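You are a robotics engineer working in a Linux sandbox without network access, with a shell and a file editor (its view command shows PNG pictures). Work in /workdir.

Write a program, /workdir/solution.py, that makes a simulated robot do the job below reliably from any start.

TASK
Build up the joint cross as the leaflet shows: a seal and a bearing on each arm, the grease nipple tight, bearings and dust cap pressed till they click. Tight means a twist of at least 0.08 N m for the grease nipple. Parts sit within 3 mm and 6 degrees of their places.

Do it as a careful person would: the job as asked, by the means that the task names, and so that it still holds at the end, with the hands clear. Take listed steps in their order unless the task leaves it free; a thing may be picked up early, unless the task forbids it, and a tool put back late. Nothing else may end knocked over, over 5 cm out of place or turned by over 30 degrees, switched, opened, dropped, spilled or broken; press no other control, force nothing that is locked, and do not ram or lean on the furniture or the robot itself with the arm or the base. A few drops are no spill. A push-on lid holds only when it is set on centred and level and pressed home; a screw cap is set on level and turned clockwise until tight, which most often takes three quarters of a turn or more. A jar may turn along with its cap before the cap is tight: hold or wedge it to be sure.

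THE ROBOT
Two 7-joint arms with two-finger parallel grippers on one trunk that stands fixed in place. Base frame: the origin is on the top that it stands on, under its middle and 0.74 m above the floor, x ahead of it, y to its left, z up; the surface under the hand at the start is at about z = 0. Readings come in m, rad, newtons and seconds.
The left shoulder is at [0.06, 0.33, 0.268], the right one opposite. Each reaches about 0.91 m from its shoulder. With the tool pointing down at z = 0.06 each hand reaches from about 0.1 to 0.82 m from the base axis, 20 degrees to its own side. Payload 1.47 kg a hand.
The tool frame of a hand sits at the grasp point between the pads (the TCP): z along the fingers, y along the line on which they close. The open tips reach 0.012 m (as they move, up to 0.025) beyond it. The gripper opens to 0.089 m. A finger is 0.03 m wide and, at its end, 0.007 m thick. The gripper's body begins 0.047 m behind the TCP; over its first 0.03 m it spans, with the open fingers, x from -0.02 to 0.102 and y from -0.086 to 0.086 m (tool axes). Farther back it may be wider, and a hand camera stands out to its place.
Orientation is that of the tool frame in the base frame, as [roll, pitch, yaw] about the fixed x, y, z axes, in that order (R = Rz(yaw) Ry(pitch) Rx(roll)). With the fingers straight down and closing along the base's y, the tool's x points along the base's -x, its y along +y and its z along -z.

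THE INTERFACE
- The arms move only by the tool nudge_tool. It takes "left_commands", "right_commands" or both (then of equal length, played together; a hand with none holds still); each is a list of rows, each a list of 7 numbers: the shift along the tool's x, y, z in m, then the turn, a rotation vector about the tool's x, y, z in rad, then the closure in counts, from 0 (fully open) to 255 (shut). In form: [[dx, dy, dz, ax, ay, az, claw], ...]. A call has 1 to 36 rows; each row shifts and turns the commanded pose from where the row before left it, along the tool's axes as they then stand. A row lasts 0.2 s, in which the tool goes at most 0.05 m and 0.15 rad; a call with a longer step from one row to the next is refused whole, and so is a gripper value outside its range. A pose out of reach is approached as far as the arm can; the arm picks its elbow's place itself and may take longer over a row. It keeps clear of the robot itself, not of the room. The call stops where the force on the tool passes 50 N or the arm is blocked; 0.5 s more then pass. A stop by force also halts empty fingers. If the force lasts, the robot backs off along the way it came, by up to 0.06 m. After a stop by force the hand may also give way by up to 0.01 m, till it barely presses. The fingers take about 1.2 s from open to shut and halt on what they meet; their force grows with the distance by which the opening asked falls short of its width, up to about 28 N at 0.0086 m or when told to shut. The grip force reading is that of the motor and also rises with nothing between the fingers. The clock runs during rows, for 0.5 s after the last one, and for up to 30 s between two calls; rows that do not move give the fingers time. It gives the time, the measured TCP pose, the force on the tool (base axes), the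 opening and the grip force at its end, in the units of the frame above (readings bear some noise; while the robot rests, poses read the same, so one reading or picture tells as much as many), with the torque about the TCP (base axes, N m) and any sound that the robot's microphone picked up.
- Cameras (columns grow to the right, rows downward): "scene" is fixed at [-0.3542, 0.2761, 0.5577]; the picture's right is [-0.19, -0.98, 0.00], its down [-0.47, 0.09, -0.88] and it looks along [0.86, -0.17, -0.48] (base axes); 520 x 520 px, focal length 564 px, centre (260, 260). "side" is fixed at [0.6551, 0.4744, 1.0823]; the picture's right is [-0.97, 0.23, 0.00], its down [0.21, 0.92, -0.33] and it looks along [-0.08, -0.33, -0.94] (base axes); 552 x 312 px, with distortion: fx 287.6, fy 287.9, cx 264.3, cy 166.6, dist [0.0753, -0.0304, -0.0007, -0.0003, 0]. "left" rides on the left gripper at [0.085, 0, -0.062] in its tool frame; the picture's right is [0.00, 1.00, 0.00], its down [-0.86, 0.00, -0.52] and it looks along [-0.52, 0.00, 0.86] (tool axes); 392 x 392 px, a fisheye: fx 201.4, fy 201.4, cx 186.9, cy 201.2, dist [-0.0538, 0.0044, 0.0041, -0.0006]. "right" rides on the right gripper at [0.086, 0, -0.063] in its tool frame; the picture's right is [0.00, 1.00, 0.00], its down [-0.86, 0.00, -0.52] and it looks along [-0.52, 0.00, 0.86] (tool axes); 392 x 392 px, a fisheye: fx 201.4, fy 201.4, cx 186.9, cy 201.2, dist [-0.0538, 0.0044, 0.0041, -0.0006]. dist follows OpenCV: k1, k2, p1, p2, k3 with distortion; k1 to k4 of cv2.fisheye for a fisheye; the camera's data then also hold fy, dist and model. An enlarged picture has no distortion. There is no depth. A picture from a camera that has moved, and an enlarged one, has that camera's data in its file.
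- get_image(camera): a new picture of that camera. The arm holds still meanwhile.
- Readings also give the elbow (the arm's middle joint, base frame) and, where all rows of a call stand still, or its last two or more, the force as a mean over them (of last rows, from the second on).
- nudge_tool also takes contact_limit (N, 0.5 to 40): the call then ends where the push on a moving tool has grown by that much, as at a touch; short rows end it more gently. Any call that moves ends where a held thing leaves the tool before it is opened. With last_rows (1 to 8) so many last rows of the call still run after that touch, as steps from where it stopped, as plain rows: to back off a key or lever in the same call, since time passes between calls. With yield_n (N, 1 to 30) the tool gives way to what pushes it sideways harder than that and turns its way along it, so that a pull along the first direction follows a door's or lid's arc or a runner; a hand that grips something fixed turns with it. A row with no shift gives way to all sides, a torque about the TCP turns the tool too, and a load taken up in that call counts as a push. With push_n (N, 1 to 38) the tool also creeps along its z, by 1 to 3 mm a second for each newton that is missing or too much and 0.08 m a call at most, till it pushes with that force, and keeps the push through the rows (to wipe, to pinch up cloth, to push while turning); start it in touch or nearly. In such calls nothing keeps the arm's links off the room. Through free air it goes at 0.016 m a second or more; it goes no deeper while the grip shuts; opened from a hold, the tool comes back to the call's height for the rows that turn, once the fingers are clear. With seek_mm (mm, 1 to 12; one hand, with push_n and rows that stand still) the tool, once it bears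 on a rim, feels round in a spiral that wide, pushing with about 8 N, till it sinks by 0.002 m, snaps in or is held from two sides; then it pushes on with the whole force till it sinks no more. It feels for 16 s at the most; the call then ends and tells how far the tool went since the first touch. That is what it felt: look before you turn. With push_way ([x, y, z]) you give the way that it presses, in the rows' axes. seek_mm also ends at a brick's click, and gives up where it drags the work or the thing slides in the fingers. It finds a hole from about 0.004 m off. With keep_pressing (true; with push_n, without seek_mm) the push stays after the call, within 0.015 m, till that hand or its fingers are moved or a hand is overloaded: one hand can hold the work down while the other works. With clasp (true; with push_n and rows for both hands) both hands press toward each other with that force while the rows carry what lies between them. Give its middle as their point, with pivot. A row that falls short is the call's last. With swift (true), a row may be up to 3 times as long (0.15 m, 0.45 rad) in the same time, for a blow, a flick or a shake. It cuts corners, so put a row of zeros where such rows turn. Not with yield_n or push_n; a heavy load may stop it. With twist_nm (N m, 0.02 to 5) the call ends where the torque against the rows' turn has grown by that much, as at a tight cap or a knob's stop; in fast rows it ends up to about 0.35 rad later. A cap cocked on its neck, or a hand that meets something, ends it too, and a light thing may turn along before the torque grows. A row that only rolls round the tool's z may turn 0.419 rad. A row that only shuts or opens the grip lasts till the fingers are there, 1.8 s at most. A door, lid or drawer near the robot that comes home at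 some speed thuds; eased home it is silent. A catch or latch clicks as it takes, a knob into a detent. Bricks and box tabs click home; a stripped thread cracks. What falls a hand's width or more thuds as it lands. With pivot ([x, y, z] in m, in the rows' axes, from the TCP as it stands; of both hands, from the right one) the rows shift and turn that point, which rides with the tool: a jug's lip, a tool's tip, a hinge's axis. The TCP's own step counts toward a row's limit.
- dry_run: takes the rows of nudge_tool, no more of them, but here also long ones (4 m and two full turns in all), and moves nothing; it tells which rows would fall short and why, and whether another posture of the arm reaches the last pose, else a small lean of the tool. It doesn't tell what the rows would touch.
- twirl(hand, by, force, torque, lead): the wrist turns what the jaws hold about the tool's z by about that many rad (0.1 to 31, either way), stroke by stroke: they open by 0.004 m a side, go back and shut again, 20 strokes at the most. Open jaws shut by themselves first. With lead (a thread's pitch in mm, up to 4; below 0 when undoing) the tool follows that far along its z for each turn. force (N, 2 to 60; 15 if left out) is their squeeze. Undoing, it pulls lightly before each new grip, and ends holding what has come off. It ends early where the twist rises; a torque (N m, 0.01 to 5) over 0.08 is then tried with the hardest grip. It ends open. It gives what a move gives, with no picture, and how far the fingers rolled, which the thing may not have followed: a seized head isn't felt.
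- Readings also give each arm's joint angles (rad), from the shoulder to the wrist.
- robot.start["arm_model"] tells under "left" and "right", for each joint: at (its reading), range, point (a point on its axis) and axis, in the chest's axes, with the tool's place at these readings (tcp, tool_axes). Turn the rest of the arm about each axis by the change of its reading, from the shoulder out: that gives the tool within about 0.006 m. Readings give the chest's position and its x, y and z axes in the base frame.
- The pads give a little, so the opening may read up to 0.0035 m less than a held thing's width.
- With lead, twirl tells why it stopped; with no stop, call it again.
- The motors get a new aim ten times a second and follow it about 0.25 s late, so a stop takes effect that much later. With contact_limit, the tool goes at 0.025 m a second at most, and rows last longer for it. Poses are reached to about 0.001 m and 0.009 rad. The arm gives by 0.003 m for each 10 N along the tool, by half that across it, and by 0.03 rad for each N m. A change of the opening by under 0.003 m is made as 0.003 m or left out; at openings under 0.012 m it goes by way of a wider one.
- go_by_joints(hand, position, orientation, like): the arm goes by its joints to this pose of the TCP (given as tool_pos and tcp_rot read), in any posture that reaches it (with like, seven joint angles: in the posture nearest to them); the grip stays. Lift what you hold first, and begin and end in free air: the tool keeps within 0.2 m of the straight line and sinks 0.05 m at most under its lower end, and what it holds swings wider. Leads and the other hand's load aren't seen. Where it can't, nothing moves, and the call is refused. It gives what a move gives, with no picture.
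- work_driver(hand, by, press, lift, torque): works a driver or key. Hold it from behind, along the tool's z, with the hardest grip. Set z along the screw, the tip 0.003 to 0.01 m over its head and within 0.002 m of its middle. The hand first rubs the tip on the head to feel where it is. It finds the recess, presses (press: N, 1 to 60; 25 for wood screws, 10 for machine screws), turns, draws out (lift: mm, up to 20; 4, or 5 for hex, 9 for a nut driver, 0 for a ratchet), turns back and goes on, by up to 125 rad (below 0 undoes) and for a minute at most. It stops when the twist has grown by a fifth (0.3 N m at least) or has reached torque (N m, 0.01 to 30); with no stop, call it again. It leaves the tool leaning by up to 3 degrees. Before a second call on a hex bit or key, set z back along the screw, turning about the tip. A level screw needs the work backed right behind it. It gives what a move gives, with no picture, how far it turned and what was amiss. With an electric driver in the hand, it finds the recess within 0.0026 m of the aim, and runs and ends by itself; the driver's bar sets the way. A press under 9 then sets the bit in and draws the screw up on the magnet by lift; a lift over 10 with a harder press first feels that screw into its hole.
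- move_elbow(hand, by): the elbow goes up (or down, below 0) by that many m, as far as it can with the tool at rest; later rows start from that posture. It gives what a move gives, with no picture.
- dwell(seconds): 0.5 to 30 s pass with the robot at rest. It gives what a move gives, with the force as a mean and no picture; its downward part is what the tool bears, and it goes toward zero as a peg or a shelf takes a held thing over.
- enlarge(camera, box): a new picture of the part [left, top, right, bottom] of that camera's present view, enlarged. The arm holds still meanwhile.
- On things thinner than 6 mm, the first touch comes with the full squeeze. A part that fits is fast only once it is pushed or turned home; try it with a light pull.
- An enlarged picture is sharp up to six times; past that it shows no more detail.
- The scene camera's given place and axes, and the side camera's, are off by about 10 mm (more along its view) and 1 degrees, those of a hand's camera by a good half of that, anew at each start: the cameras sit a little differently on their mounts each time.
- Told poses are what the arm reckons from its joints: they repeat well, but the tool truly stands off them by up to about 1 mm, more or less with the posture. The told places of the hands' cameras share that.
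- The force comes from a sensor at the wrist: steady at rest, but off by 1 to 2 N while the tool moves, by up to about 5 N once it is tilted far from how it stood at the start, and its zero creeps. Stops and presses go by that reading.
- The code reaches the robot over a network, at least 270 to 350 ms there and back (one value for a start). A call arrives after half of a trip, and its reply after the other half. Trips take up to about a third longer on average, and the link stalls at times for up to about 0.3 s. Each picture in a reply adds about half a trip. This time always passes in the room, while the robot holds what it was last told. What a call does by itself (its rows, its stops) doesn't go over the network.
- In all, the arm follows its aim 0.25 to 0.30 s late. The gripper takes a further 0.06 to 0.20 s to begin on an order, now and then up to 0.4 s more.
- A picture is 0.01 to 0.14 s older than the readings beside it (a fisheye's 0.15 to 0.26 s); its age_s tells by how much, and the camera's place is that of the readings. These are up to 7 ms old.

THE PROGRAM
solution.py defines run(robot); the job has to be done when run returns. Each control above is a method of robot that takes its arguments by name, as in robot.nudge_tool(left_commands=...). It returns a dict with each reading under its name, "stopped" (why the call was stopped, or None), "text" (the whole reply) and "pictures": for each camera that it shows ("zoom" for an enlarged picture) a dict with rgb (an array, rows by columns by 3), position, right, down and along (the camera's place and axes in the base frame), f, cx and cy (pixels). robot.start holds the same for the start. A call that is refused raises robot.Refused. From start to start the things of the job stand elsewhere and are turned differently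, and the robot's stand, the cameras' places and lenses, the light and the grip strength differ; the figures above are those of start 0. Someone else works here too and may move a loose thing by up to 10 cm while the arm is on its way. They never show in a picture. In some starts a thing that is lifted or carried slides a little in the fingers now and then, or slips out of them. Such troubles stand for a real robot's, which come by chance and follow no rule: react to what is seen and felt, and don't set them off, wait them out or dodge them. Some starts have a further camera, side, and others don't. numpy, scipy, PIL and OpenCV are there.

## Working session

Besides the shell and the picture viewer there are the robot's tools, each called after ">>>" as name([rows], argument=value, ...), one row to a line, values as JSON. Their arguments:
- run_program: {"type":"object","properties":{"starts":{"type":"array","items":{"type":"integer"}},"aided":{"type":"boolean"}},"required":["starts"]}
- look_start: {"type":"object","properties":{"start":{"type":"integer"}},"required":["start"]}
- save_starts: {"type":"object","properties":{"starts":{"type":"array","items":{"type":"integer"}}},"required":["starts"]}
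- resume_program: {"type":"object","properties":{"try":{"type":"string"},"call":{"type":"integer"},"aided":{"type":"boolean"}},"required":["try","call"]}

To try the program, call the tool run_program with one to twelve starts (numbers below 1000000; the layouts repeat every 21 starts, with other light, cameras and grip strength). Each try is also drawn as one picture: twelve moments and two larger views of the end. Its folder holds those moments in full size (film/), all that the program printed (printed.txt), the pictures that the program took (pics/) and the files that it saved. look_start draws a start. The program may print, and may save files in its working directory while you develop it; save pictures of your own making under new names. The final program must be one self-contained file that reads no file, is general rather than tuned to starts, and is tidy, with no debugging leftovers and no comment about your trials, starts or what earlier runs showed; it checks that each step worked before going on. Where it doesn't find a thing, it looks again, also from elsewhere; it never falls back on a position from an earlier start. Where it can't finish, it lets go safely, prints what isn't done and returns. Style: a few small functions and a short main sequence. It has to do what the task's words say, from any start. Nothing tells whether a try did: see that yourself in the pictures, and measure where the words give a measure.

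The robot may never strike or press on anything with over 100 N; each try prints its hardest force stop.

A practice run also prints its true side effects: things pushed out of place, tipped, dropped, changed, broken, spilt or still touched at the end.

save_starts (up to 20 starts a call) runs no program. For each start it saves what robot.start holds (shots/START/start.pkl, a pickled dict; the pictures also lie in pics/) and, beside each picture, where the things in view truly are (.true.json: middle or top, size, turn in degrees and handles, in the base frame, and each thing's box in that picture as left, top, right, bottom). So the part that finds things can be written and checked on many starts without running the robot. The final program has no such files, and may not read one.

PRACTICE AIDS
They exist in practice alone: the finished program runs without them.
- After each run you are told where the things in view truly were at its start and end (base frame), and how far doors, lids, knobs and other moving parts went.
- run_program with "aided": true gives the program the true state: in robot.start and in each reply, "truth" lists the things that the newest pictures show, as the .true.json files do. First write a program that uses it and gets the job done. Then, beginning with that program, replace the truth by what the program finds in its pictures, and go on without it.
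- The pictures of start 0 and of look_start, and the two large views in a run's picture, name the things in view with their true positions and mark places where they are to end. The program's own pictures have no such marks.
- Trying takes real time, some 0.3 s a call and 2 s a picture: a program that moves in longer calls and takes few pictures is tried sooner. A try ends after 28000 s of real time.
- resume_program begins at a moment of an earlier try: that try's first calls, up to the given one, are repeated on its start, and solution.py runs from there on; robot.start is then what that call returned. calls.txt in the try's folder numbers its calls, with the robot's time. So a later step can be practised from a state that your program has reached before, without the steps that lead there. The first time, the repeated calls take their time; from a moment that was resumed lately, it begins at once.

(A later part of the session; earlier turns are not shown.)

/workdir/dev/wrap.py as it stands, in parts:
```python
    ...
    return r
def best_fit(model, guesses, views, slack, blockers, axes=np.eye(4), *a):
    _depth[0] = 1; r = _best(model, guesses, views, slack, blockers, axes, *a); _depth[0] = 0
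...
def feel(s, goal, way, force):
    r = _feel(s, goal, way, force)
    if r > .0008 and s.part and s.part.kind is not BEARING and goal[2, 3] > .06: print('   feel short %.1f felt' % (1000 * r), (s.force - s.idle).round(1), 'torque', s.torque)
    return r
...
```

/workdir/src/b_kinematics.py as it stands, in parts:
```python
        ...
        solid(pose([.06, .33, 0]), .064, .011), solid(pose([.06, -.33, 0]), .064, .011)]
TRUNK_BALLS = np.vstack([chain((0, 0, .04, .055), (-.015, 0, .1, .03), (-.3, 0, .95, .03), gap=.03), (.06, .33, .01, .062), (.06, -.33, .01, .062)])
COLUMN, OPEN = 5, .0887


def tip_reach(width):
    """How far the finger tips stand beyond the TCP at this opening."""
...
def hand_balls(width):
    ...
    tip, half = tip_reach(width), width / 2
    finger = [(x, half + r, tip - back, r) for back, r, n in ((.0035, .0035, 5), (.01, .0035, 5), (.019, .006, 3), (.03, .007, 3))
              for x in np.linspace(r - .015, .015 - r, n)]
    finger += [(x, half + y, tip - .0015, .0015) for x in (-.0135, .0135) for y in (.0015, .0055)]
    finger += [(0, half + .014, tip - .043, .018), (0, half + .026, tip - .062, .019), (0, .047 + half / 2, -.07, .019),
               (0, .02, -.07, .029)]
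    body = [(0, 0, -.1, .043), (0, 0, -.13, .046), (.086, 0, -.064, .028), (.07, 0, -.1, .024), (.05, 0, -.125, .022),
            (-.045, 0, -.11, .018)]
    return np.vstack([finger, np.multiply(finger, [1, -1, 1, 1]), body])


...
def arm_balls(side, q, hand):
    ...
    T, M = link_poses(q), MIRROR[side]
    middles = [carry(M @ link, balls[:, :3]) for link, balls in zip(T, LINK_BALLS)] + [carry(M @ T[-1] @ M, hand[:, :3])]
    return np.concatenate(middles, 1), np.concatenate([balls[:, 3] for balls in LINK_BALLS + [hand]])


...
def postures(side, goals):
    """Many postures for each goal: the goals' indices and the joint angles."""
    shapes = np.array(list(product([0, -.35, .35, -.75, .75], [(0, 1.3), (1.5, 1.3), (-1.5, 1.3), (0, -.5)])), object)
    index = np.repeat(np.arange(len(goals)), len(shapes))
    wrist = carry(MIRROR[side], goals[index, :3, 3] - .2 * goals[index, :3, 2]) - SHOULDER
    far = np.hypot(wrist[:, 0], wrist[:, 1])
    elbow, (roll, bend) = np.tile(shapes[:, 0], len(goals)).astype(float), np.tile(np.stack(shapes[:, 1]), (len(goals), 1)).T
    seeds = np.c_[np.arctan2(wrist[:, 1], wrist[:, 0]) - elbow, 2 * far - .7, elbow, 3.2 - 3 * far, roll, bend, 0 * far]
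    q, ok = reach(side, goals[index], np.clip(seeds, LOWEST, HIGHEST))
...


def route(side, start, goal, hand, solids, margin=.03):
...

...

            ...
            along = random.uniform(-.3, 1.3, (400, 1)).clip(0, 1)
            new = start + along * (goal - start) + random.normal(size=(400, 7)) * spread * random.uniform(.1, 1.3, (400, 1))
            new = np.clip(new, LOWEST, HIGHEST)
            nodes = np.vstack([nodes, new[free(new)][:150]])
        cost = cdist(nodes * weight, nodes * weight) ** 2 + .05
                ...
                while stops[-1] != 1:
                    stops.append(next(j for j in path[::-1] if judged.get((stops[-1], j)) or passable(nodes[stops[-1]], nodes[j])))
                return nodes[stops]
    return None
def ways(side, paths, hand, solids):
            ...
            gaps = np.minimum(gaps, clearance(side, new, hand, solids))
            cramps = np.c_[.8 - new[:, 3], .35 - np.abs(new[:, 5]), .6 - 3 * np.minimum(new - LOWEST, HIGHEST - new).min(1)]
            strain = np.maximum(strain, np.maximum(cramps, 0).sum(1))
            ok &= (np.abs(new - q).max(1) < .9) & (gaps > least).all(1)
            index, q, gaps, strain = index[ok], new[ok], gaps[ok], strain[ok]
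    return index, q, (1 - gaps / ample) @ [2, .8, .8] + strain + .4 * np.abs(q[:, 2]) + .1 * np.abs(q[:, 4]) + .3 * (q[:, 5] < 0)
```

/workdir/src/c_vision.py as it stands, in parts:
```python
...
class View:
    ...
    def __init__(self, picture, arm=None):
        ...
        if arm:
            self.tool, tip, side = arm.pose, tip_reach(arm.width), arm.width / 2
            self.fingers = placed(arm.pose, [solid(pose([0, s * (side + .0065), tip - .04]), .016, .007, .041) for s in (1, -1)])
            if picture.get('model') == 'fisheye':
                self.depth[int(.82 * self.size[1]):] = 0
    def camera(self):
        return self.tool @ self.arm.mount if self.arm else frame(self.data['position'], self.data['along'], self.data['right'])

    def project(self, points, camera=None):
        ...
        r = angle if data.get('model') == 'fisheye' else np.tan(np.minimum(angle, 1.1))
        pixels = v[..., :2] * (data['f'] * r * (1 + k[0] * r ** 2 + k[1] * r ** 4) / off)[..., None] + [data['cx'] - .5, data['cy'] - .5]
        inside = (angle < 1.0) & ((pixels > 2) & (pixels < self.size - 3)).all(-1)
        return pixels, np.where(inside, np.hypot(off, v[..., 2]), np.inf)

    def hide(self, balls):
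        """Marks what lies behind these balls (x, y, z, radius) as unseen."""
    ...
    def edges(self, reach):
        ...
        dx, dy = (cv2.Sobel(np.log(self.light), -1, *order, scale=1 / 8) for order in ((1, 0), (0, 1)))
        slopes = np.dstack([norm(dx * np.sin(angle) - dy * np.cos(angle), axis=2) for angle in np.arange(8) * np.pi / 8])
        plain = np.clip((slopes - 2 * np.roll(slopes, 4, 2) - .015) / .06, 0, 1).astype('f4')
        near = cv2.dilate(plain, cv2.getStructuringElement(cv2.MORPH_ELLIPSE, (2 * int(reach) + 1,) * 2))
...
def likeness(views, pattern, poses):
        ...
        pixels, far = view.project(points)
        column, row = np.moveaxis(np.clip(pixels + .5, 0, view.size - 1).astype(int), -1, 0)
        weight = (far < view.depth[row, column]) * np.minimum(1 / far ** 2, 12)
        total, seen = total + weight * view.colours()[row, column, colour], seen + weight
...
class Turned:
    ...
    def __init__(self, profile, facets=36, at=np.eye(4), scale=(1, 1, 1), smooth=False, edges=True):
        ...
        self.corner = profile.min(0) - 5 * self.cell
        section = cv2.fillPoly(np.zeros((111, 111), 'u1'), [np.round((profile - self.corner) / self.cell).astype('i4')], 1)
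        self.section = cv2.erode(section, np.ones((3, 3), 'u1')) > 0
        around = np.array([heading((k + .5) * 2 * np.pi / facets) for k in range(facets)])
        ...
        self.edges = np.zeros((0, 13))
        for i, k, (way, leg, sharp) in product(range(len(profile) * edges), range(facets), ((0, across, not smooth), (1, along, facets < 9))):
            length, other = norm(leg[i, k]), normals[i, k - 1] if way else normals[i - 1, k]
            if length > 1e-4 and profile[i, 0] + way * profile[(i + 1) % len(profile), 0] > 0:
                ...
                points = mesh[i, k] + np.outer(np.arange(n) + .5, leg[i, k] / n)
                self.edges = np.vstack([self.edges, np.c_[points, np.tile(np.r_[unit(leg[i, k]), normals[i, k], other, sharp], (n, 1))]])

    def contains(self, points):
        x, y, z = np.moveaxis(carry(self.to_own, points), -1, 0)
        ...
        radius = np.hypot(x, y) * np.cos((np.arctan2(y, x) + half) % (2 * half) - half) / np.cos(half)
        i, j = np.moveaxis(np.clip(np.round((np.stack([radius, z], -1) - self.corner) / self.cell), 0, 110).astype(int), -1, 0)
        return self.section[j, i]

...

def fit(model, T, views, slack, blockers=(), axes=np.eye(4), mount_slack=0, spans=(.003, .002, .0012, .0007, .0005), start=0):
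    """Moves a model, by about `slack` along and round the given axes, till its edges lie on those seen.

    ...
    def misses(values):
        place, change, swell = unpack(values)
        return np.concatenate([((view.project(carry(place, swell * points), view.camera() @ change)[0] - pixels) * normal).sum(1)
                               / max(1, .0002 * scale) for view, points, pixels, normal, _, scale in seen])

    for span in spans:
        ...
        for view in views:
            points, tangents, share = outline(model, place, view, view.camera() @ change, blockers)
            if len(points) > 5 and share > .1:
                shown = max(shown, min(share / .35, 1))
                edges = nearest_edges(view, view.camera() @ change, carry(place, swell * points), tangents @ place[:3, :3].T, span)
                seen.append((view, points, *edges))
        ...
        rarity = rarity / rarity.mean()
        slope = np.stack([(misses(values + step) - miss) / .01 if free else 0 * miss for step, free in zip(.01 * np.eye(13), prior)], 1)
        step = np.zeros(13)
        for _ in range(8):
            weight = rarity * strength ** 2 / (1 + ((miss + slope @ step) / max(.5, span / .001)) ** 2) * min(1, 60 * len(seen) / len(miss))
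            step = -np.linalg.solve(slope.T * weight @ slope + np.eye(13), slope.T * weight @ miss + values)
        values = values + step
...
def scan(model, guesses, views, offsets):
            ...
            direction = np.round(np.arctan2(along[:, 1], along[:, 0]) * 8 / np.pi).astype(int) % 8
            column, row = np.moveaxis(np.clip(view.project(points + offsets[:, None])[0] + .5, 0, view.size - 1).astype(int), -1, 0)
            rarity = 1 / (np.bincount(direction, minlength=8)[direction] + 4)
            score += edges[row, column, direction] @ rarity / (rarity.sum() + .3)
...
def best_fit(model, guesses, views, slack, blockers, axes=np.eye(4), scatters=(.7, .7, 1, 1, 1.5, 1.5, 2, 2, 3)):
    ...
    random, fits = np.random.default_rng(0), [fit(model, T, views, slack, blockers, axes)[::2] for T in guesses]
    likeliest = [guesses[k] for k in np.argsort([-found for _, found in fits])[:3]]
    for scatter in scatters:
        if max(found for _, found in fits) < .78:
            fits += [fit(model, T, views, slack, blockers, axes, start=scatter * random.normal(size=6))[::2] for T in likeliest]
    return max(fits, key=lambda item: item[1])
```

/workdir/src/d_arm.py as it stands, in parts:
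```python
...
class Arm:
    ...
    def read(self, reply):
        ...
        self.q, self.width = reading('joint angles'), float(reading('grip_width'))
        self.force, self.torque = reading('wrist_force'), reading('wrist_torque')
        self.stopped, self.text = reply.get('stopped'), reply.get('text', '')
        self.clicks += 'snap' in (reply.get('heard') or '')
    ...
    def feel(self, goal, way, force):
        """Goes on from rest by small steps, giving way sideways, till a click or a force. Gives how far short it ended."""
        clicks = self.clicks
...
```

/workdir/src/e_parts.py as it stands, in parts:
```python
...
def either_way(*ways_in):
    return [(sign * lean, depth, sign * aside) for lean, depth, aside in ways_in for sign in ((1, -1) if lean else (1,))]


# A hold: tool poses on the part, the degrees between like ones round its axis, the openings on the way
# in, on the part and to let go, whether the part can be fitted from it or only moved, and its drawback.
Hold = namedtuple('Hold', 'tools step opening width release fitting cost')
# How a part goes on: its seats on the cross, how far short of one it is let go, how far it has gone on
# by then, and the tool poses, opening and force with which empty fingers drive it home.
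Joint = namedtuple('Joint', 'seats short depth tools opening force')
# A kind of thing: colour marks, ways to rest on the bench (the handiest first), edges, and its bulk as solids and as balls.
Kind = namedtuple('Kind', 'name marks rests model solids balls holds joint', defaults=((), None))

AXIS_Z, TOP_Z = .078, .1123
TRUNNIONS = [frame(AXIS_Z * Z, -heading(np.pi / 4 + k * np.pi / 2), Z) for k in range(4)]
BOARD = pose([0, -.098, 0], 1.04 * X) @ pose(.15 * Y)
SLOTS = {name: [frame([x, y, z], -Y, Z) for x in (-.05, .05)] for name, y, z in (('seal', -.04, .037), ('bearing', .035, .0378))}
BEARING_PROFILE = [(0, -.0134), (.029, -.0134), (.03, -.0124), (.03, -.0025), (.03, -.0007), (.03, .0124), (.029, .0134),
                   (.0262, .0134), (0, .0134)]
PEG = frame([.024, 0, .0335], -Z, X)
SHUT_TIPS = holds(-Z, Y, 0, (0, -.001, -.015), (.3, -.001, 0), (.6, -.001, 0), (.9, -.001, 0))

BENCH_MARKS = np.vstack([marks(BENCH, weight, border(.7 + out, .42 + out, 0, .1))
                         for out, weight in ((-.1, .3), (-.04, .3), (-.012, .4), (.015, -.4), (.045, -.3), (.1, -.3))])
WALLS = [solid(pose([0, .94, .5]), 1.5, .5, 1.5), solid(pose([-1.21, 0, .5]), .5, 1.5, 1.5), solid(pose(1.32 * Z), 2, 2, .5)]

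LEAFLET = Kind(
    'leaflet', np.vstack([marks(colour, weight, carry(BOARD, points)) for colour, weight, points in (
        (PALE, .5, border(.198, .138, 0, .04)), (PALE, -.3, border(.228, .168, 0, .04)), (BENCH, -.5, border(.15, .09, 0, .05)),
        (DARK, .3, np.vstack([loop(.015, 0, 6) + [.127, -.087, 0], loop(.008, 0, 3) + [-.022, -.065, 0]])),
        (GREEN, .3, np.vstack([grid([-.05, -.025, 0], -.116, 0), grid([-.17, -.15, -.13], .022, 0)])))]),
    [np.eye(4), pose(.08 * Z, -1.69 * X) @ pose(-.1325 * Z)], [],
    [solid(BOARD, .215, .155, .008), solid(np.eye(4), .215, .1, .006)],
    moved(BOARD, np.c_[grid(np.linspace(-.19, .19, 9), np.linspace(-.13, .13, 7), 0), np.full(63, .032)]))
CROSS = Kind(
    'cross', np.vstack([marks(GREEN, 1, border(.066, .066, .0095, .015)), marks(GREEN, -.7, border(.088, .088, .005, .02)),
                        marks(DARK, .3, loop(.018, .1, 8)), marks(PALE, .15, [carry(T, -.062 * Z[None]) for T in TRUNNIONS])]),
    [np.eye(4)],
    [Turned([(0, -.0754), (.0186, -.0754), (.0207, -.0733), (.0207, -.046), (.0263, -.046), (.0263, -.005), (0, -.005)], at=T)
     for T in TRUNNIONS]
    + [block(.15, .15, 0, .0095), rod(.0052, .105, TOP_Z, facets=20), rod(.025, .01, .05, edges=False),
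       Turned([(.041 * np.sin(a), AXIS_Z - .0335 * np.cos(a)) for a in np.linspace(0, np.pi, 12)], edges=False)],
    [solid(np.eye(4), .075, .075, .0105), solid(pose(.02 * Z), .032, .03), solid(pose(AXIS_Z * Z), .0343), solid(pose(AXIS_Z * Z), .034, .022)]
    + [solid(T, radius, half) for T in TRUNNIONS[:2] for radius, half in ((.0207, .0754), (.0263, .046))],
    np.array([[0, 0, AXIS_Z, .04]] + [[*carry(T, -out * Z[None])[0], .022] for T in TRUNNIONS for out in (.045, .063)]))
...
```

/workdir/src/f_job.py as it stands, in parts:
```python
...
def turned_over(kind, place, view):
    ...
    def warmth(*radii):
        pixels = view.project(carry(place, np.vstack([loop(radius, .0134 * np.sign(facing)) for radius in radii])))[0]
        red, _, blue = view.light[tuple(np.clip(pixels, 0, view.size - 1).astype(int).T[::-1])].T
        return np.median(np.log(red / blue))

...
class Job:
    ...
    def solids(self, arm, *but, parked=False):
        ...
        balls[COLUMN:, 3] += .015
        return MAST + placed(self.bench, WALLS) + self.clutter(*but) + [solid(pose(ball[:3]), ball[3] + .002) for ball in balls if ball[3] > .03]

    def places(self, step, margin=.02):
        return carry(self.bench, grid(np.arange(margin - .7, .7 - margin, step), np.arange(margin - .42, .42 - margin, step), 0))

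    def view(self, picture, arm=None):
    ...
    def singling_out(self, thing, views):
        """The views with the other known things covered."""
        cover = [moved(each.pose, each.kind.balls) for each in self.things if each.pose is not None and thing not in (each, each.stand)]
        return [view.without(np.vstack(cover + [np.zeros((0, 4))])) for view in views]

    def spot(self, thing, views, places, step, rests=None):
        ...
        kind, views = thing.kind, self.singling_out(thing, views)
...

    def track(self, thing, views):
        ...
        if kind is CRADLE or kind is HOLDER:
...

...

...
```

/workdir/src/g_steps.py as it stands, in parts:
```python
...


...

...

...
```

```bash
cd /workdir && cat > /tmp/tidy1.py <<'E'
exec(open('/workdir/dev/ed.py').read())
# ---- kinematics
sub(K,'''TRUNK_BALLS = np.vstack([chain((0, 0, .04, .055), (-.015, 0, .1, .03), (-.3, 0, .95, .03), gap=.03), (.06, .33, .01, .062), (.06, -.33, .01, .062)])
COLUMN, OPEN = 5, .0887
''','''TRUNK_BALLS = np.vstack([chain((0, 0, .04, .055), (-.015, 0, .1, .03), (-.3, 0, .95, .03), gap=.03),
                         (.06, .33, .01, .062), (.06, -.33, .01, .062)])
COLUMN = 5  # So many of an arm's balls, the first ones, cover the column that it stands on.
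OPEN = .0887
''')
sub(K,'''    finger = [(x, half + r, tip - back, r) for back, r, n in ((.0035, .0035, 5), (.01, .0035, 5), (.019, .006, 3), (.03, .007, 3))
              for x in np.linspace(r - .015, .015 - r, n)]
''','''    rows = (.0035, .0035, 5), (.01, .0035, 5), (.019, .006, 3), (.03, .007, 3)
    finger = [(x, half + r, tip - back, r) for back, r, n in rows for x in np.linspace(r - .015, .015 - r, n)]
''')
sub(K,'''    finger += [(0, half + .014, tip - .043, .018), (0, half + .026, tip - .062, .019), (0, .047 + half / 2, -.07, .019),
               (0, .02, -.07, .029)]
    body = [(0, 0, -.1, .043), (0, 0, -.13, .046), (.086, 0, -.064, .028), (.07, 0, -.1, .024), (.05, 0, -.125, .022),
            (-.045, 0, -.11, .018)]
''','''    finger += [(0, half + .014, tip - .043, .018), (0, half + .026, tip - .062, .019),
               (0, .047 + half / 2, -.07, .019), (0, .02, -.07, .029)]
    body = [(0, 0, -.1, .043), (0, 0, -.13, .046), (.086, 0, -.064, .028),
            (.07, 0, -.1, .024), (.05, 0, -.125, .022), (-.045, 0, -.11, .018)]
''')
sub(K,'''    middles = [carry(M @ link, balls[:, :3]) for link, balls in zip(T, LINK_BALLS)] + [carry(M @ T[-1] @ M, hand[:, :3])]
''','''    middles = [carry(M @ link, balls[:, :3]) for link, balls in zip(T, LINK_BALLS)]
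    middles.append(carry(M @ T[-1] @ M, hand[:, :3]))
''')
sub(K,'''    shapes = np.array(list(product([0, -.35, .35, -.75, .75], [(0, 1.3), (1.5, 1.3), (-1.5, 1.3), (0, -.5)])), object)
''','''    wrists = (0, 1.3), (1.5, 1.3), (-1.5, 1.3), (0, -.5)
    shapes = np.array([(elbow, *wrist) for elbow in (0, -.35, .35, -.75, .75) for wrist in wrists])
''')
sub(K,'''    elbow, (roll, bend) = np.tile(shapes[:, 0], len(goals)).astype(float), np.tile(np.stack(shapes[:, 1]), (len(goals), 1)).T
''','''    elbow, roll, bend = np.tile(shapes, (len(goals), 1)).T
''')
sub(K,'''            new = start + along * (goal - start) + random.normal(size=(400, 7)) * spread * random.uniform(.1, 1.3, (400, 1))
            new = np.clip(new, LOWEST, HIGHEST)
''','''            aside = random.normal(size=(400, 7)) * spread * random.uniform(.1, 1.3, (400, 1))
            new = np.clip(start + along * (goal - start) + aside, LOWEST, HIGHEST)
''')
sub(K,'''                    stops.append(next(j for j in path[::-1] if judged.get((stops[-1], j)) or passable(nodes[stops[-1]], nodes[j])))
''','''                    i = stops[-1]
                    stops.append(next(j for j in path[::-1] if judged.get((i, j)) or passable(nodes[i], nodes[j])))
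''')
sub(K,'''            cramps = np.c_[.8 - new[:, 3], .35 - np.abs(new[:, 5]), .6 - 3 * np.minimum(new - LOWEST, HIGHEST - new).min(1)]
''','''            to_limit = np.minimum(new - LOWEST, HIGHEST - new).min(1)
            cramps = np.c_[.8 - new[:, 3], .35 - np.abs(new[:, 5]), .6 - 3 * to_limit]
''')
sub(K,'''    return index, q, (1 - gaps / ample) @ [2, .8, .8] + strain + .4 * np.abs(q[:, 2]) + .1 * np.abs(q[:, 4]) + .3 * (q[:, 5] < 0)
''','''    oddness = .4 * np.abs(q[:, 2]) + .1 * np.abs(q[:, 4]) + .3 * (q[:, 5] < 0)
    return index, q, (1 - gaps / ample) @ [2, .8, .8] + strain + oddness
''')
# ---- vision
sub(V,'''            self.fingers = placed(arm.pose, [solid(pose([0, s * (side + .0065), tip - .04]), .016, .007, .041) for s in (1, -1)])
''','''            self.fingers = [solid(arm.pose @ pose([0, y, tip - .04]), .016, .007, .041) for y in (side, -side)]
''')
sub(V,"tip_reach(arm.width), arm.width / 2\n","tip_reach(arm.width), arm.width / 2 + .0065\n")
sub(V,'''        return self.tool @ self.arm.mount if self.arm else frame(self.data['position'], self.data['along'], self.data['right'])
''','''        data = self.data
        return self.tool @ self.arm.mount if self.arm else frame(data['position'], data['along'], data['right'])
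''')
sub(V,'''        pixels = v[..., :2] * (data['f'] * r * (1 + k[0] * r ** 2 + k[1] * r ** 4) / off)[..., None] + [data['cx'] - .5, data['cy'] - .5]
''','''        radius = data['f'] * r * (1 + k[0] * r ** 2 + k[1] * r ** 4)
        pixels = v[..., :2] * (radius / off)[..., None] + [data['cx'] - .5, data['cy'] - .5]
''')
sub(V,'''    def hide(self, balls):''','''    def cells(self, pixels):
        """The rows and columns that these pixels fall in."""
        column, row = np.moveaxis(np.clip(pixels + .5, 0, self.size - 1).astype(int), -1, 0)
        return row, column

    def hide(self, balls):''')
sub(V,"        column, row = np.moveaxis(np.clip(pixels + .5, 0, view.size - 1).astype(int), -1, 0)\n","        row, column = view.cells(pixels)\n")
sub(V,"            column, row = np.moveaxis(np.clip(view.project(points + offsets[:, None])[0] + .5, 0, view.size - 1).astype(int), -1, 0)\n","            row, column = view.cells(view.project(points + offsets[:, None])[0])\n")
sub(V,'''        slopes = np.dstack([norm(dx * np.sin(angle) - dy * np.cos(angle), axis=2) for angle in np.arange(8) * np.pi / 8])
''','''        slopes = np.dstack([norm(dx * np.sin(a) - dy * np.cos(a), axis=2) for a in np.arange(8) * np.pi / 8])
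''')
sub(V,'''        section = cv2.fillPoly(np.zeros((111, 111), 'u1'), [np.round((profile - self.corner) / self.cell).astype('i4')], 1)
''','''        section = cv2.fillPoly(np.zeros((111, 111), 'u1'), [self.cells(profile).astype('i4')], 1)
''')
sub(V,'''        for i, k, (way, leg, sharp) in product(range(len(profile) * edges), range(facets), ((0, across, not smooth), (1, along, facets < 9))):
''','''        # An edge is a row of: point, tangent, the normals on its two sides, and whether it is a crease.
        legs = (0, across, not smooth), (1, along, facets < 9)
        for i, k, (way, leg, sharp) in product(range(len(profile) * edges), range(facets), legs):
''')
sub(V,'''                self.edges = np.vstack([self.edges, np.c_[points, np.tile(np.r_[unit(leg[i, k]), normals[i, k], other, sharp], (n, 1))]])

''','''                rest = np.r_[unit(leg[i, k]), normals[i, k], other, sharp]
                self.edges = np.vstack([self.edges, np.c_[points, np.tile(rest, (n, 1))]])

    def cells(self, profile):
        return np.clip(np.round((profile - self.corner) / self.cell), 0, 110).astype(int)

''')
sub(V,"        i, j = np.moveaxis(np.clip(np.round((np.stack([radius, z], -1) - self.corner) / self.cell), 0, 110).astype(int), -1, 0)\n","        i, j = np.moveaxis(self.cells(np.stack([radius, z], -1)), -1, 0)\n")
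sub(V,"def fit(model, T, views, slack, blockers=(), axes=np.eye(4), mount_slack=0, spans=(.003, .002, .0012, .0007, .0005), start=0):","def fit(model, T, views, slack, blockers=(), axes=np.eye(4), mount_slack=0,\n        spans=(.003, .002, .0012, .0007, .0005), start=0):")
sub(V,'''        place, change, swell = unpack(values)
        return np.concatenate([((view.project(carry(place, swell * points), view.camera() @ change)[0] - pixels) * normal).sum(1)
                               / max(1, .0002 * scale) for view, points, pixels, normal, _, scale in seen])
''','''        (place, change, swell), out = unpack(values), []
        for view, points, pixels, normal, _, scale in seen:
            expected = view.project(carry(place, swell * points), view.camera() @ change)[0]
            out.append(((expected - pixels) * normal).sum(1) / max(1, .0002 * scale))
        return np.concatenate(out)
''')
sub(V,'''            points, tangents, share = outline(model, place, view, view.camera() @ change, blockers)
''','''            camera = view.camera() @ change
            points, tangents, share = outline(model, place, view, camera, blockers)
''')
sub(V,"nearest_edges(view, view.camera() @ change, carry","nearest_edges(view, camera, carry")
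sub(V,'''        slope = np.stack([(misses(values + step) - miss) / .01 if free else 0 * miss for step, free in zip(.01 * np.eye(13), prior)], 1)
        step = np.zeros(13)
''','''        slope = np.stack([(misses(values + step) - miss) / .01 if free else 0 * miss
                          for step, free in zip(.01 * np.eye(13), prior)], 1)
        step, trust = np.zeros(13), rarity * strength ** 2 * min(1, 60 * len(seen) / len(miss))
''')
sub(V,"            weight = rarity * strength ** 2 / (1 + ((miss + slope @ step) / max(.5, span / .001)) ** 2) * min(1, 60 * len(seen) / len(miss))\n","            weight = trust / (1 + ((miss + slope @ step) / max(.5, span / .001)) ** 2)\n")
sub(V,"            fits += [fit(model, T, views, slack, blockers, axes, start=scatter * random.normal(size=6))[::2] for T in likeliest]\n","            fits += [fit(model, T, views, slack, blockers, axes, start=scatter * random.normal(size=6))[::2]\n                     for T in likeliest]\n")
# ---- arm
sub(D,'''        self.force, self.torque = reading('wrist_force'), reading('wrist_torque')
''','''        self.force = reading('wrist_force')
''')
sub(W,", 'torque', s.torque)",")")
sub(D,'''"""Goes on from rest by small steps, giving way sideways, till a click or a force. Gives how far short it ended."""''','''"""Creeps on from rest, giving way sideways, till a click or a force. Gives how far short it ended."""''')
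# ---- parts
sub(P,'''    return [(sign * lean, depth, sign * aside) for lean, depth, aside in ways_in for sign in ((1, -1) if lean else (1,))]
''','''    return [(sign * lean, depth, sign * aside)
            for lean, depth, aside in ways_in for sign in ((1, -1) if lean else (1,))]


def rocked(tools, axis, angles):
    return [pose(turn=angle * axis) @ T for angle in angles for T in tools]
''')
between(P,'# A hold: tool poses',None,'''# A hold: tool poses on the part, the degrees between like ones round its axis, the openings on the way
# in, on the part and to let go, whether the part can be fitted from it or only moved, and its drawback.
Hold = namedtuple('Hold', 'tools step opening width release fitting cost')
# How a part goes on: its seats on the cross, how far short of one it is let go, how far it has gone on
# by then, and the tool poses, opening and force with which empty fingers drive it home.
Joint = namedtuple('Joint', 'seats short depth tools opening force')
# A kind of thing: its colour marks, its ways to rest on the bench (the handiest first), its edges,
# and its bulk as solids and as balls.
Kind = namedtuple('Kind', 'name marks rests model solids balls holds joint', defaults=((), None))

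AXIS_Z, TOP_Z = .078, .1123
TRUNNIONS = [frame(AXIS_Z * Z, -heading(np.pi / 4 + k * np.pi / 2), Z) for k in range(4)]
BOARD = pose([0, -.098, 0], 1.04 * X) @ pose(.15 * Y)
SLOTS = {name: [frame([x, y, z], -Y, Z) for x in (-.05, .05)]
         for name, y, z in (('seal', -.04, .037), ('bearing', .035, .0378))}
PEG = frame([.024, 0, .0335], -Z, X)
SHUT_TIPS = holds(-Z, Y, 0, (0, -.001, -.015), (.3, -.001, 0), (.6, -.001, 0), (.9, -.001, 0))

TRUNNION_PROFILE = [(0, -.0754), (.0186, -.0754), (.0207, -.0733), (.0207, -.046), (.0263, -.046), (.0263, -.005),
                    (0, -.005)]
BEARING_PROFILE = [(0, -.0134), (.029, -.0134), (.03, -.0124), (.03, -.0025), (.03, -.0007), (.03, .0124),
                   (.029, .0134), (.0262, .0134), (0, .0134)]
BALL_PROFILE = [(0, -.0156), (.0018, -.0156), (.0033, -.0138), (.0031, -.012), (.0021, -.0102), (.0024, -.0085),
                (.004, -.006), (0, -.004)]
CAP_PROFILE = [(0, -.0075), (.0055, -.0075), (.007, -.0055), (.007, .0075), (.0044, .0075), (.0036, .0067), (0, .0067)]

BENCH_MARKS = np.vstack([marks(BENCH, weight, border(.7 + out, .42 + out, 0, .1)) for out, weight in (
    (-.1, .3), (-.04, .3), (-.012, .4), (.015, -.4), (.045, -.3), (.1, -.3))])
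WALLS = [solid(pose([0, .94, .5]), 1.5, .5, 1.5), solid(pose([-1.21, 0, .5]), .5, 1.5, 1.5),
         solid(pose(1.32 * Z), 2, 2, .5)]

LEAFLET = Kind(
    'leaflet',
    marks=np.vstack([marks(colour, weight, carry(BOARD, points)) for colour, weight, points in (
        (PALE, .5, border(.198, .138, 0, .04)), (PALE, -.3, border(.228, .168, 0, .04)),
        (BENCH, -.5, border(.15, .09, 0, .05)),
        (DARK, .3, np.vstack([loop(.015, 0, 6) + [.127, -.087, 0], loop(.008, 0, 3) + [-.022, -.065, 0]])),
        (GREEN, .3, np.vstack([grid([-.05, -.025, 0], -.116, 0), grid([-.17, -.15, -.13], .022, 0)])))]),
    rests=[np.eye(4), pose(.08 * Z, -1.69 * X) @ pose(-.1325 * Z)],
    model=[],
    solids=[solid(BOARD, .215, .155, .008), solid(np.eye(4), .215, .1, .006)],
    balls=moved(BOARD, np.c_[grid(np.linspace(-.19, .19, 9), np.linspace(-.13, .13, 7), 0), np.full(63, .032)]))
CROSS = Kind(
    'cross',
    marks=np.vstack([
        marks(GREEN, 1, border(.066, .066, .0095, .015)), marks(GREEN, -.7, border(.088, .088, .005, .02)),
        marks(DARK, .3, loop(.018, .1, 8)), marks(PALE, .15, [carry(T, -.062 * Z[None]) for T in TRUNNIONS])]),
    rests=[np.eye(4)],
    model=[*(Turned(TRUNNION_PROFILE, at=T) for T in TRUNNIONS), block(.15, .15, 0, .0095),
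           rod(.0052, .105, TOP_Z, facets=20), rod(.025, .01, .05, edges=False),
           Turned([(.041 * np.sin(a), AXIS_Z - .0335 * np.cos(a)) for a in np.linspace(0, np.pi, 12)], edges=False)],
    solids=[solid(np.eye(4), .075, .075, .0105), solid(pose(.02 * Z), .032, .03),
            solid(pose(AXIS_Z * Z), .0343), solid(pose(AXIS_Z * Z), .034, .022),
            *(solid(T, radius, half) for T in TRUNNIONS[:2] for radius, half in ((.0207, .0754), (.0263, .046)))],
    balls=np.array([[0, 0, AXIS_Z, .04]]
                   + [[*carry(T, -out * Z[None])[0], .022] for T in TRUNNIONS for out in (.045, .063)]))
CRADLE = Kind(
    'cradle',
    marks=np.vstack([
        marks(RED, .5, [carry(T, loop(.0255, 0, 12)) for T in SLOTS['seal']]),
        marks(RED, -.3, [carry(T, loop(.0255, 0, 6)) for T in SLOTS['bearing']]),
        marks(PALE, .8, border(.089, .059, .008, .02)), marks(PALE, -.6, border(.105, .075, .002, .02))]),
    rests=[np.eye(4)],
    model=[block(.19, .13, 0, .008)],
    solids=[solid(np.eye(4), .095, .065, .008),
            *(solid(pose([*T[:2, 3], 0]), .026, .018, .015) for T in SLOTS['seal'] + SLOTS['bearing'])],
    balls=np.c_[loop(1, .008, 4) * [.085, .05, 1], np.zeros(4)])
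HOLDER = Kind(
    'holder',
    marks=np.vstack([
        marks(BLUE, 1, border(.038, .014, .026, .012)), marks(BLUE, -.3, border(.06, .035, .013, .02)),
        marks(BENCH, .15, border(.06, .035, .013, .02)), marks(YELLOW, .3, carry(PEG, loop(.003, -.004, 4)))]),
    rests=[np.eye(4)],
    model=[block(.09, .04, 0, .026)],
    solids=[solid(np.eye(4), .045, .02, .026)],
    balls=np.array([[-.035, 0, .026, 0]]))
SEAL = Kind(
    'seal',
    marks=np.vstack([
        marks(RED, 1.1, loop(.0255, 0)), marks(RED, -.4, loop(.036, 0)), marks(RED, -.3, loop(.012, 0, 6))]),
    rests=[frame(.029 * Z, X, Z), frame(.005 * Z, Z, X)],
    model=[Turned([(.0224, -.005), (.0288, -.005), (.0288, .005), (.0224, .005)])],
    solids=[solid(np.eye(4), .0288, .005)],
    balls=np.c_[loop(.024, 0), np.full(16, .007)],
    holds=[
        # By the faces at the side, by the faces at the top, and across the wall.
        Hold([holds(-X, closing, .01, (0, .003, -.0522))[0] for closing in (Z, -Z)], 15, .03, .01, .0177, True, 0),
        Hold(holds(-X, Z, .01, (0, -.0221, -.015)), 15, .03, .01, .0177, True, 1.5),
        Hold([pose(.0256 * Y) @ T for T in holds(-Z, Y, .0064, *either_way(
            (1.05, .003, .002), (.78, .003, 0), (.4, .003, -.004), (.2, .002, -.008)))],
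            15, .02, .0064, .016, False, .2)],
    joint=Joint([T @ pose(-.051 * Z) for T in TRUNNIONS], .0155, .0139,
                holds(-X, Y, .0447, (0, .0054, -.035)), .0447, 8))
BEARING = Kind(
    'bearing',
    marks=np.vstack([
        marks(NOT_BENCH, 1.3, np.vstack([loop(.025, .009), loop(.025, -.009), loop(.012, 0, 8)])),
        marks(NOT_BENCH, -1.1, np.vstack([loop(.042, .024), loop(.042, -.024)])),
        *(marks(colour, -.8, loop(.02, 0, 8)) for colour in (BLUE, GREEN, RED))]),
    rests=[frame(.0133 * Z, -Z, X), frame(.0298 * Z, X, Z), frame(.0133 * Z, Z, X)],
    model=[Turned(BEARING_PROFILE)],
    solids=[solid(np.eye(4), .03, .0135)],
    balls=np.c_[np.vstack([loop(.018, 0, 10), [0, 0, 0]]), np.full(11, .016)],
    holds=[
        # Across the diameter, and by the faces.
        Hold(holds(-X, Y, .06, *either_way((0, .007, -.015), (.4, .012, -.008), (.8, .012, 0), (1.15, .014, .003)))
             + [T for down in (Z, -Z) for T in holds(down, Y, .06, (.78, .009, -.002), (.4, .009, -.009))],
             15, .076, .06, .072, True, 0),
        Hold(holds(-X, Z, .027, (0, -.005, -.015), (0, -.015, -.015)), 10, .047, .0267, .045, False, .2)],
    joint=Joint([T @ pose(-.07 * Z) for T in TRUNNIONS], 0, .0187, holds(-X, Y, 0, (0, .006, -.0433)), 0, 32))

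END_TO_END = holds(-X, Z, .0293, (0, .005, -.005), (0, .005, -.025), *either_way(
    (.1, .0055, -.005), (.1, .0055, -.015), (.1, .0075, -.025),
    *[(lean, .006, .018 * lean - .014) for lean in (0, .25, .4, .55, .7)]))
SKEWED = holds(-X, Y, .0225, *either_way(*[(lean, .0068, aside) for lean, aside in (
    (0, -.005), (0, -.015), (0, -.025), (.12, -.017), (.12, -.005), (.25, -.01), (.25, -.004),
    (.4, -.005), (.55, -.0025), (.7, -.001), (.85, .0005))]))
FAR_SKEWED = holds(-X, Y, .0225, *either_way((0, .0068, -.015), (.12, .0068, -.013)))
NIPPLE = Kind(
    'grease nipple',
    marks=np.vstack([
        marks(YELLOW, .7, grid(0, 0, np.linspace(-.008, .01, 5))),
        marks(BENCH, -.5, grid(0, 0, np.linspace(-.011, .011, 6))),
        marks(YELLOW, -.5, grid(0, [-.016, .016], [-.012, 0, .012])),
        marks(BENCH, .4, grid(0, [-.015, .015], [-.012, 0, .012]))]),
    rests=[frame(.0085 * Z, X, Z)],
    model=[rod(.0098, -.0051, .0051, facets=6),
           Turned([(0, .002), (.00475, .002), (.00475, .0123), (.0037, .0133), (0, .0133)], 24),
           Turned(BALL_PROFILE, 24, smooth=True)],
    solids=[solid(np.eye(4), .0098, .0051), solid(pose(-.001 * Z), .0048, .0145)],
    balls=np.array([[0, 0, z, .011] for z in (-.006, .004)]),
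    holds=[
        # By the hexagon with the thread left free, by its middle, end to end, askew, and from far aslant.
        Hold(holds(-X, Y, .0197, (.1, .0068, -.0258))[1:], 60, .03, .0197, .03, True, 0),
        Hold(holds(-X, Y, .0197, *either_way(*[(lean, .0066, .018 * lean - .015) for lean in (0, .2, .4, .6, .8)])),
             60, .03, .0197, .03, False, .2),
        Hold(rocked(END_TO_END, Y, (0, .09, -.09)), 60, .04, .0293, .04, False, .8),
        Hold([T for way in (X, -X)
              for T in rocked(SKEWED, way, (.25, .4, .55)) + rocked(FAR_SKEWED, way, (.7, .85, 1, 1.2))],
             60, .035, .022, .035, False, 2.4),
        Hold(holds(-X, Y, .0197, (1.15, .0068, -.0008))[:1], 60, .03, .0197, .03, True, 3.2)],
    joint=Joint([frame(.1175 * Z, -Z, X)], .004, .0042, holds(Z, Y, .018, (0, -.001, -.015))[:1], .03, 5))
CAP = Kind(
    'dust cap',
    marks=np.vstack([marks(YELLOW, 1, loop(.003, 0, 6)), marks(YELLOW, -.7, loop(.016, 0, 8))]),
    rests=[frame(.0075 * Z, -Z, X), frame(.007 * Z, X, Z), frame(.0075 * Z, Z, X)],
    model=[Turned(CAP_PROFILE, 24)],
    solids=[solid(np.eye(4), .007, .0075)],
    balls=np.array([[0, 0, 0, .011]]),
    holds=[
        # Across the diameter, whichever way it lies, and end to end.
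        Hold(holds(Z, Y, .0136, (0, .0045, -.015), *[(lean, .0055, aside) for lean, aside in (
            (.4, -.007), (.6, -.003), (.72, -.001), (.82, 0), (.92, 0), (1.03, .001), (1.15, .002))])
            + holds(-X, Y, .0136, (.1, .0052, -.026), (.78, .0052, -.006), (.78, .0052, 0), (-.78, .0052, 0))
            + holds(-Z, Y, .0136, (.4, .0058, -.0225), (.4, .0055, -.007)), 15, .03, .0136, .026, True, 0),
        Hold(holds(-X, Z, .015, (0, .005, -.005), (0, .005, -.025), *either_way((.4, .0055, -.007), (.8, .0055, 0))),
             15, .028, .015, .026, False, .2)],
    joint=Joint([frame(.1312 * Z, -Z, X)], 0, .0094, holds(Z, Y, 0, (0, -.0075, -.015))[:1], 0, 22))
''')
# ---- job
sub(J,'''        pixels = view.project(carry(place, np.vstack([loop(radius, .0134 * np.sign(facing)) for radius in radii])))[0]
        red, _, blue = view.light[tuple(np.clip(pixels, 0, view.size - 1).astype(int).T[::-1])].T
''','''        points = carry(place, np.vstack([loop(radius, .0134 * np.sign(facing)) for radius in radii]))
        red, _, blue = view.light[view.cells(view.project(points)[0])].T
''')
sub(J,'''        return MAST + placed(self.bench, WALLS) + self.clutter(*but) + [solid(pose(ball[:3]), ball[3] + .002) for ball in balls if ball[3] > .03]
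''','''        limbs = [solid(pose(ball[:3]), ball[3] + .002) for ball in balls if ball[3] > .03]
        return MAST + placed(self.bench, WALLS) + self.clutter(*but) + limbs
''')
sub(J,'''        return carry(self.bench, grid(np.arange(margin - .7, .7 - margin, step), np.arange(margin - .42, .42 - margin, step), 0))
''','''        return carry(self.bench, grid(*(np.arange(margin - half, half - margin, step) for half in (.7, .42)), 0))
''')
sub(J,'''        cover = [moved(each.pose, each.kind.balls) for each in self.things if each.pose is not None and thing not in (each, each.stand)]
''','''        cover = [moved(each.pose, each.kind.balls) for each in self.things
                 if each.pose is not None and thing not in (each, each.stand)]
''')
sub(J,'''        places = places[distance(self.clutter(thing, *(each for each in self.things if each.kind is not kind)), places) > .02]
        return max((search(views, kind.marks, places, step, 23, rest) for rest in rests or kind.rests), key=lambda item: item[1])
''','''        twins = self.clutter(thing, *(each for each in self.things if each.kind is not kind))
        places = places[distance(twins, places) > .02]
        return likeliest(search(views, kind.marks, places, step, 23, rest) for rest in rests or kind.rests)
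''')
sub(V,'''def best_fit(''','''def likeliest(finds):
    return max(finds, key=lambda find: find[-1])


def best_fit(''')
sub(V,"    likeliest = [guesses[k]","    nearest = [guesses[k]")
sub(V,"for T in likeliest]","for T in nearest]")
sub(V,"    return max(fits, key=lambda item: item[1])","    return likeliest(fits)")
sub(J,'''            fitted, _, found = max((fit(kind.model, T, views, [.004, .004, 0, 0, 0, .06], self.clutter(thing),
                                        spans=(.008, .006, .004, .003, .002, .0015)) for T in (old, new)), key=lambda item: item[2])
''','''            fitted, _, found = likeliest(fit(kind.model, T, views, [.004, .004, 0, 0, 0, .06], self.clutter(thing),
                                             spans=(.008, .006, .004, .003, .002, .0015)) for T in (old, new))
''')
sub(J,'''        index, q, cost = ways(arm.side, paths, hand_balls(arm.width if width is None else width), self.solids(arm, *but))
        cost = cost + (costs + np.zeros(len(paths)))[index] + .08 * norm(q - arm.q, axis=1) + .15 * bool(arm.part) * norm((q - arm.q)[:, :6], axis=1)
''','''        index, q, cost = ways(arm.side, paths, hand_balls(width or arm.width), self.solids(arm, *but))
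        effort = .08 * norm(q - arm.q, axis=1) + .15 * bool(arm.part) * norm((q - arm.q)[:, :6], axis=1)
        cost = cost + (costs + np.zeros(len(paths)))[index] + effort
''')
sub(J,'''"""Takes whichever empty hand can follow one of these paths at a thing to its start. Gives the arm and the path."""''','''"""Takes an empty hand to the start of one of these paths at a thing. Gives the arm and the path."""''')
sub(J,'''"""Points a hand camera at a place from that far off: if it can, not from the sides to shun, and past some solids."""''','''"""Points a hand camera at a place from that far off; if it can, from a new side and past some solids."""''')
sub(J,'''            costs.append(abs(lean - leans[0]) - 60 * free + sum(np.exp(2 * (heading(yaw) @ old[:3, 0] - 1)) for old in shun))
''','''            stale = sum(np.exp(2 * (heading(yaw) @ old[:3, 0] - 1)) for old in shun)
            costs.append(abs(lean - leans[0]) - 60 * free + stale)
''')
sub(J,'''        q = self.random.uniform([-2.9, -1.2, -.3, .7, -.3, .5, 0], [2.9, .3, .3, 2.7, .3, 1.9, 0], (800, 7)) + arm.q * [0, 0, 0, 0, 0, 0, 1]
''','''        q = self.random.uniform([-2.9, -1.2, -.3, .7, -.3, .5, 0], [2.9, .3, .3, 2.7, .3, 1.9, 0], (800, 7))
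        q[:, 6] = arm.q[6]
''')
sub(J,'''        busy = [solid(pose(thing.pose[:3, 3] * [1, 1, 0]), .1, .55) for thing in self.things if thing.kind is not LEAFLET and thing.pose is not None]
''','''        busy = [solid(pose(thing.pose[:3, 3] * [1, 1, 0]), .1, .55) for thing in self.things
                if thing.kind is not LEAFLET and thing.pose is not None]
''')
sub(J,'''        return (CROSS.model + [Turned(BEARING_PROFILE, at=BEARING.joint.seats[part.seat]) for part in firm], self.clutter(self.cross, *firm))
''','''        model = CROSS.model + [Turned(BEARING_PROFILE, at=BEARING.joint.seats[part.seat]) for part in firm]
        return model, self.clutter(self.cross, *firm)
''')
sub(J,'''        across = carry(inv(self.bench), np.array([leaflet.pose[:3, 3]] + [view.camera()[:3, 3] for view in views]))[:, 1]
''','''        across = (inv(self.bench) @ [leaflet.pose, *(view.camera() for view in views)])[:, 1, 3]
''')
sub(J,'''            if thing.last is not None and k < 2:
                self.follow_stands(near, [view], (LEAFLET, CRADLE, HOLDER), .3)
            shown = places[np.isfinite(view.project(places)[1]) & (norm(places - spot, axis=1) < (.2 if k < 2 and thing.last is not None else .8))]
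''','''            shown = places[np.isfinite(view.project(places)[1]) & (norm(places - spot, axis=1) < .8)]
            if thing.last is not None and k < 2:
                self.follow_stands(near, [view], (LEAFLET, CRADLE, HOLDER), .3)
                shown = shown[norm(shown - spot, axis=1) < .2]
''')
sub(J,'''                lines.append((wide, 1.01 * np.eye(3) - np.outer(ray, ray), place))
        if lines:
            place = np.linalg.solve(sum(across for _, across, _ in lines), sum(across @ point for _, across, point in lines))
        return [wide for wide, _, _ in lines], close, place
''','''                wides.append(wide)
                lines.append((1.01 * np.eye(3) - np.outer(ray, ray)) @ np.c_[np.eye(3), place])
        if lines:
            place = np.linalg.solve(sum(lines)[:, :3], sum(lines)[:, 3])
        return wides, close, place
''')
sub(J,"        place, tried, close, lines = part.pose[:3, 3], [], [], []\n","        place, tried, wides, close, lines = part.pose[:3, 3], [], [], [], []\n")
sub(J,'''"""Close pictures of a part from two sides that show it, and the place where the lines of sight meet."""''','''"""Wide and close pictures from two sides that show a part, and the place where the lines of sight meet."""''')
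sub(J,'''"""Goes to see how a loose part lies, at or a little above this level. Tells whether it is there; else it counts as lost."""''','''"""Goes to see how a loose part lies, at about this level. Tells whether it is there; else it is lost."""''')
sub(J,'''            leaning = [rest @ pose(turn=lean * Y) for rest in rests if abs(rest[2, 2]) < .5 for lean in (.7, -.7, 1.57, -1.57)]
            lies = [T for lie in rests + leaning for T in headings(shifted(lie, middle * [1, 1, 0]), 15 if abs(lie[2, 2]) < .9 else 360)]
''','''            leaning = [rest @ pose(turn=lean * Y) for rest in rests if abs(rest[2, 2]) < .5
                       for lean in (.7, -.7, 1.57, -1.57)]
            lies = [T for lie in rests + leaning
                    for T in headings(shifted(lie, middle * [1, 1, 0]), 15 if abs(lie[2, 2]) < .9 else 360)]
''')
sub(J,'''            if abs(place[2, 3] - rest[2, 3]) < .003 and abs(place[2, 2] - rest[2, 2]) < (.08 if abs(rest[2, 2]) < .5 else .003):
''','''            slant, height = np.abs(place - rest)[2, 2:]
            if height < .003 and slant < (.08 if abs(rest[2, 2]) < .5 else .003):
''')
sub(J,'''            guesses += [old] + scan(kind.model, headings(part.pose, 360 if abs(old[2, 2]) > .5 else 10), [view], disc(0, .016, .002))[:4]
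        place, found = best_fit(kind.model, guesses, [view], [.003, .003, 0, 0, 0, .04 if part.stand else .2], self.clutter(part))
''','''            lies = headings(part.pose, 360 if abs(old[2, 2]) > .5 else 10)
            guesses += [old] + scan(kind.model, lies, [view], disc(0, .016, .002))[:4]
        slack = [.003, .003, 0, 0, 0, .04 if part.stand else .2]
        place, found = best_fit(kind.model, guesses, [view], slack, self.clutter(part))
''')
# ---- steps
sub(G,'''    seats = [(k, job.cross.pose @ seat @ pose(-joint.short * Z)) for k, seat in enumerate(joint.seats) if k not in taken]
    return [Goal(k, T, (joint.depth + .013) * T[:3, 2], 0) for k, T in seats]
''','''    seats = job.cross.pose @ joint.seats @ pose(-joint.short * Z)
    return [Goal(k, T, (joint.depth + .013) * T[:3, 2], 0) for k, T in enumerate(seats) if k not in taken]
''')
between(G,"    found = [(place_path(T @ inv(held)","\n\ndef delivery_cost",'''    found = [(T, goal) for goal in goals for T in spins(goal.pose, step) @ inv(held) if tilt(T) < 1.6]
    costs = np.array([goal.cost + .7 * tilt(T) for T, goal in found])
    return [place_path(T, goal.run_up) for T, goal in found], [goal for _, goal in found], costs
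''')
sub(G,'''            picks = pick_costs(arm, hold, [T @ tool for k in left for T in spins(places[k], 60)], solids).reshape(-1, 6).min(1)
''','''            tools = [T @ tool for k in left for T in spins(places[k], 60)]
            picks = pick_costs(arm, hold, tools, solids).reshape(-1, 6).min(1)
''')
sub(G,'''            costs = pick_costs(arm, hold, part.pose @ tools, solids, aside) + part.failures * job.random.uniform(0, .5, len(tools))
''','''            costs = pick_costs(arm, hold, part.pose @ tools, solids, aside)
            costs += part.failures * job.random.uniform(0, .5, len(tools))
''')
sub(G,'''            cost += delivery_cost(arm, hold, tool, free_seats(job, part.kind) if direct else rests(arm), solids, least - cost)
''','''            goals = free_seats(job, part.kind) if direct else rests(arm)
            cost += delivery_cost(arm, hold, tool, goals, solids, least - cost)
''')
sub(G,'''"""Spots where the finger tips can slide a thing this way, with their drawbacks: on top of a stand, or behind a part."""''','''"""Spots, with their drawbacks, where finger tips can slide a thing this way: on a stand, or behind a part."""''')
sub(G,'''                paths.append([T @ pose(-.07 * Z), shifted(T, .02 * Z), T, shifted(T, shift), shifted(T, shift) @ pose(-.06 * Z)])
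''','''                end = shifted(T, shift)
                paths.append([T @ pose(-.07 * Z), shifted(T, .02 * Z), T, end, end @ pose(-.06 * Z)])
''')
sub(G,'''    balls, solids = np.vstack([moved(each.pose, each.kind.balls) for each in load]), job.solids(job.arm, *load, parked=True)
''','''    balls = np.vstack([moved(each.pose, each.kind.balls) for each in load])
    solids = job.solids(job.arm, *load, parked=True)
''')
sub(G,'''            if part.stand or job.inspect(part, TOP_Z * (expected[2, 3] > TOP_Z)) and norm((expected - part.pose)[:3, 3]) < .002:
''','''            level = TOP_Z * (expected[2, 3] > TOP_Z)
            if part.stand or job.inspect(part, level) and norm((expected - part.pose)[:3, 3]) < .002:
''')
sub(G,'''            if (norm(ways(arm.side, [path], hand_balls(hold.opening), job.solids(arm, part))[1] - arm.q, axis=1) < .8).any():
''','''            q = ways(arm.side, [path], hand_balls(hold.opening), job.solids(arm, part))[1]
            if (norm(q - arm.q, axis=1) < .8).any():
''')
sub(G,'''    place, found = best_fit(kind.model, spins(place, 30)[:2 if kind is NIPPLE else 1], [view], slack, job.clutter(), arm.pose)
''','''    guesses = spins(place, 30)[:2 if kind is NIPPLE else 1]
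    place, found = best_fit(kind.model, guesses, [view], slack, job.clutter(), arm.pose)
''')
sub(G,'''        cross, _, found = fit(model, job.cross.pose, [view], [.0006, .0006, .0003, 0, 0, 0],
                              blockers + placed(arm.pose @ arm.held, part.kind.solids), spans=(.0015, .001, .0007, .0005))
        # A seal can stretch over its arm on the side away from the fingers, but not where they hold it.
        aside = miss * unit(np.cross(way, job.random.normal(size=3))) + (part.kind is SEAL) * (.0007 + miss) * arm.toward_pads()
''','''        blockers += placed(arm.pose @ arm.held, part.kind.solids)
        cross, _, found = fit(model, job.cross.pose, [view], [.0006, .0006, .0003, 0, 0, 0], blockers,
                              spans=(.0015, .001, .0007, .0005))
        aside = miss * unit(np.cross(way, job.random.normal(size=3)))
        if part.kind is SEAL:
            # It can stretch over its arm on the side away from the fingers, but not where they hold it.
            aside += (.0007 + miss) * arm.toward_pads()
''')
sub(G,'''        if arm.feel(shifted(there, -.3 * joint.depth * way), way, min(joint.force, 10)) < .2 * joint.depth or not arm.holding():
''','''        short = arm.feel(shifted(there, -.3 * joint.depth * way), way, min(joint.force, 10))
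        if short < .2 * joint.depth or not arm.holding():
''')
sub(G,'''    place, found = best_fit(kind.model, guesses, [view], [.0005, .0005, .003, .01, .01, .1 * (kind is NIPPLE)], job.clutter(part), seat, ())
''','''    slack = [.0005, .0005, .003, .01, .01, .1 * (kind is NIPPLE)]
    place, found = best_fit(kind.model, guesses, [view], slack, job.clutter(part), seat, ())
''')
sub(G,'''        return part.failures // 3, not part.failures, 0 if part.pose is None else norm((part.pose - job.cross.pose)[:2, 3])
''','''        far = 0 if part.pose is None else norm((part.pose - job.cross.pose)[:2, 3])
        return part.failures // 3, not part.failures, far
''')
E
pgrep -f dry.py
```

```text
(no output)
```

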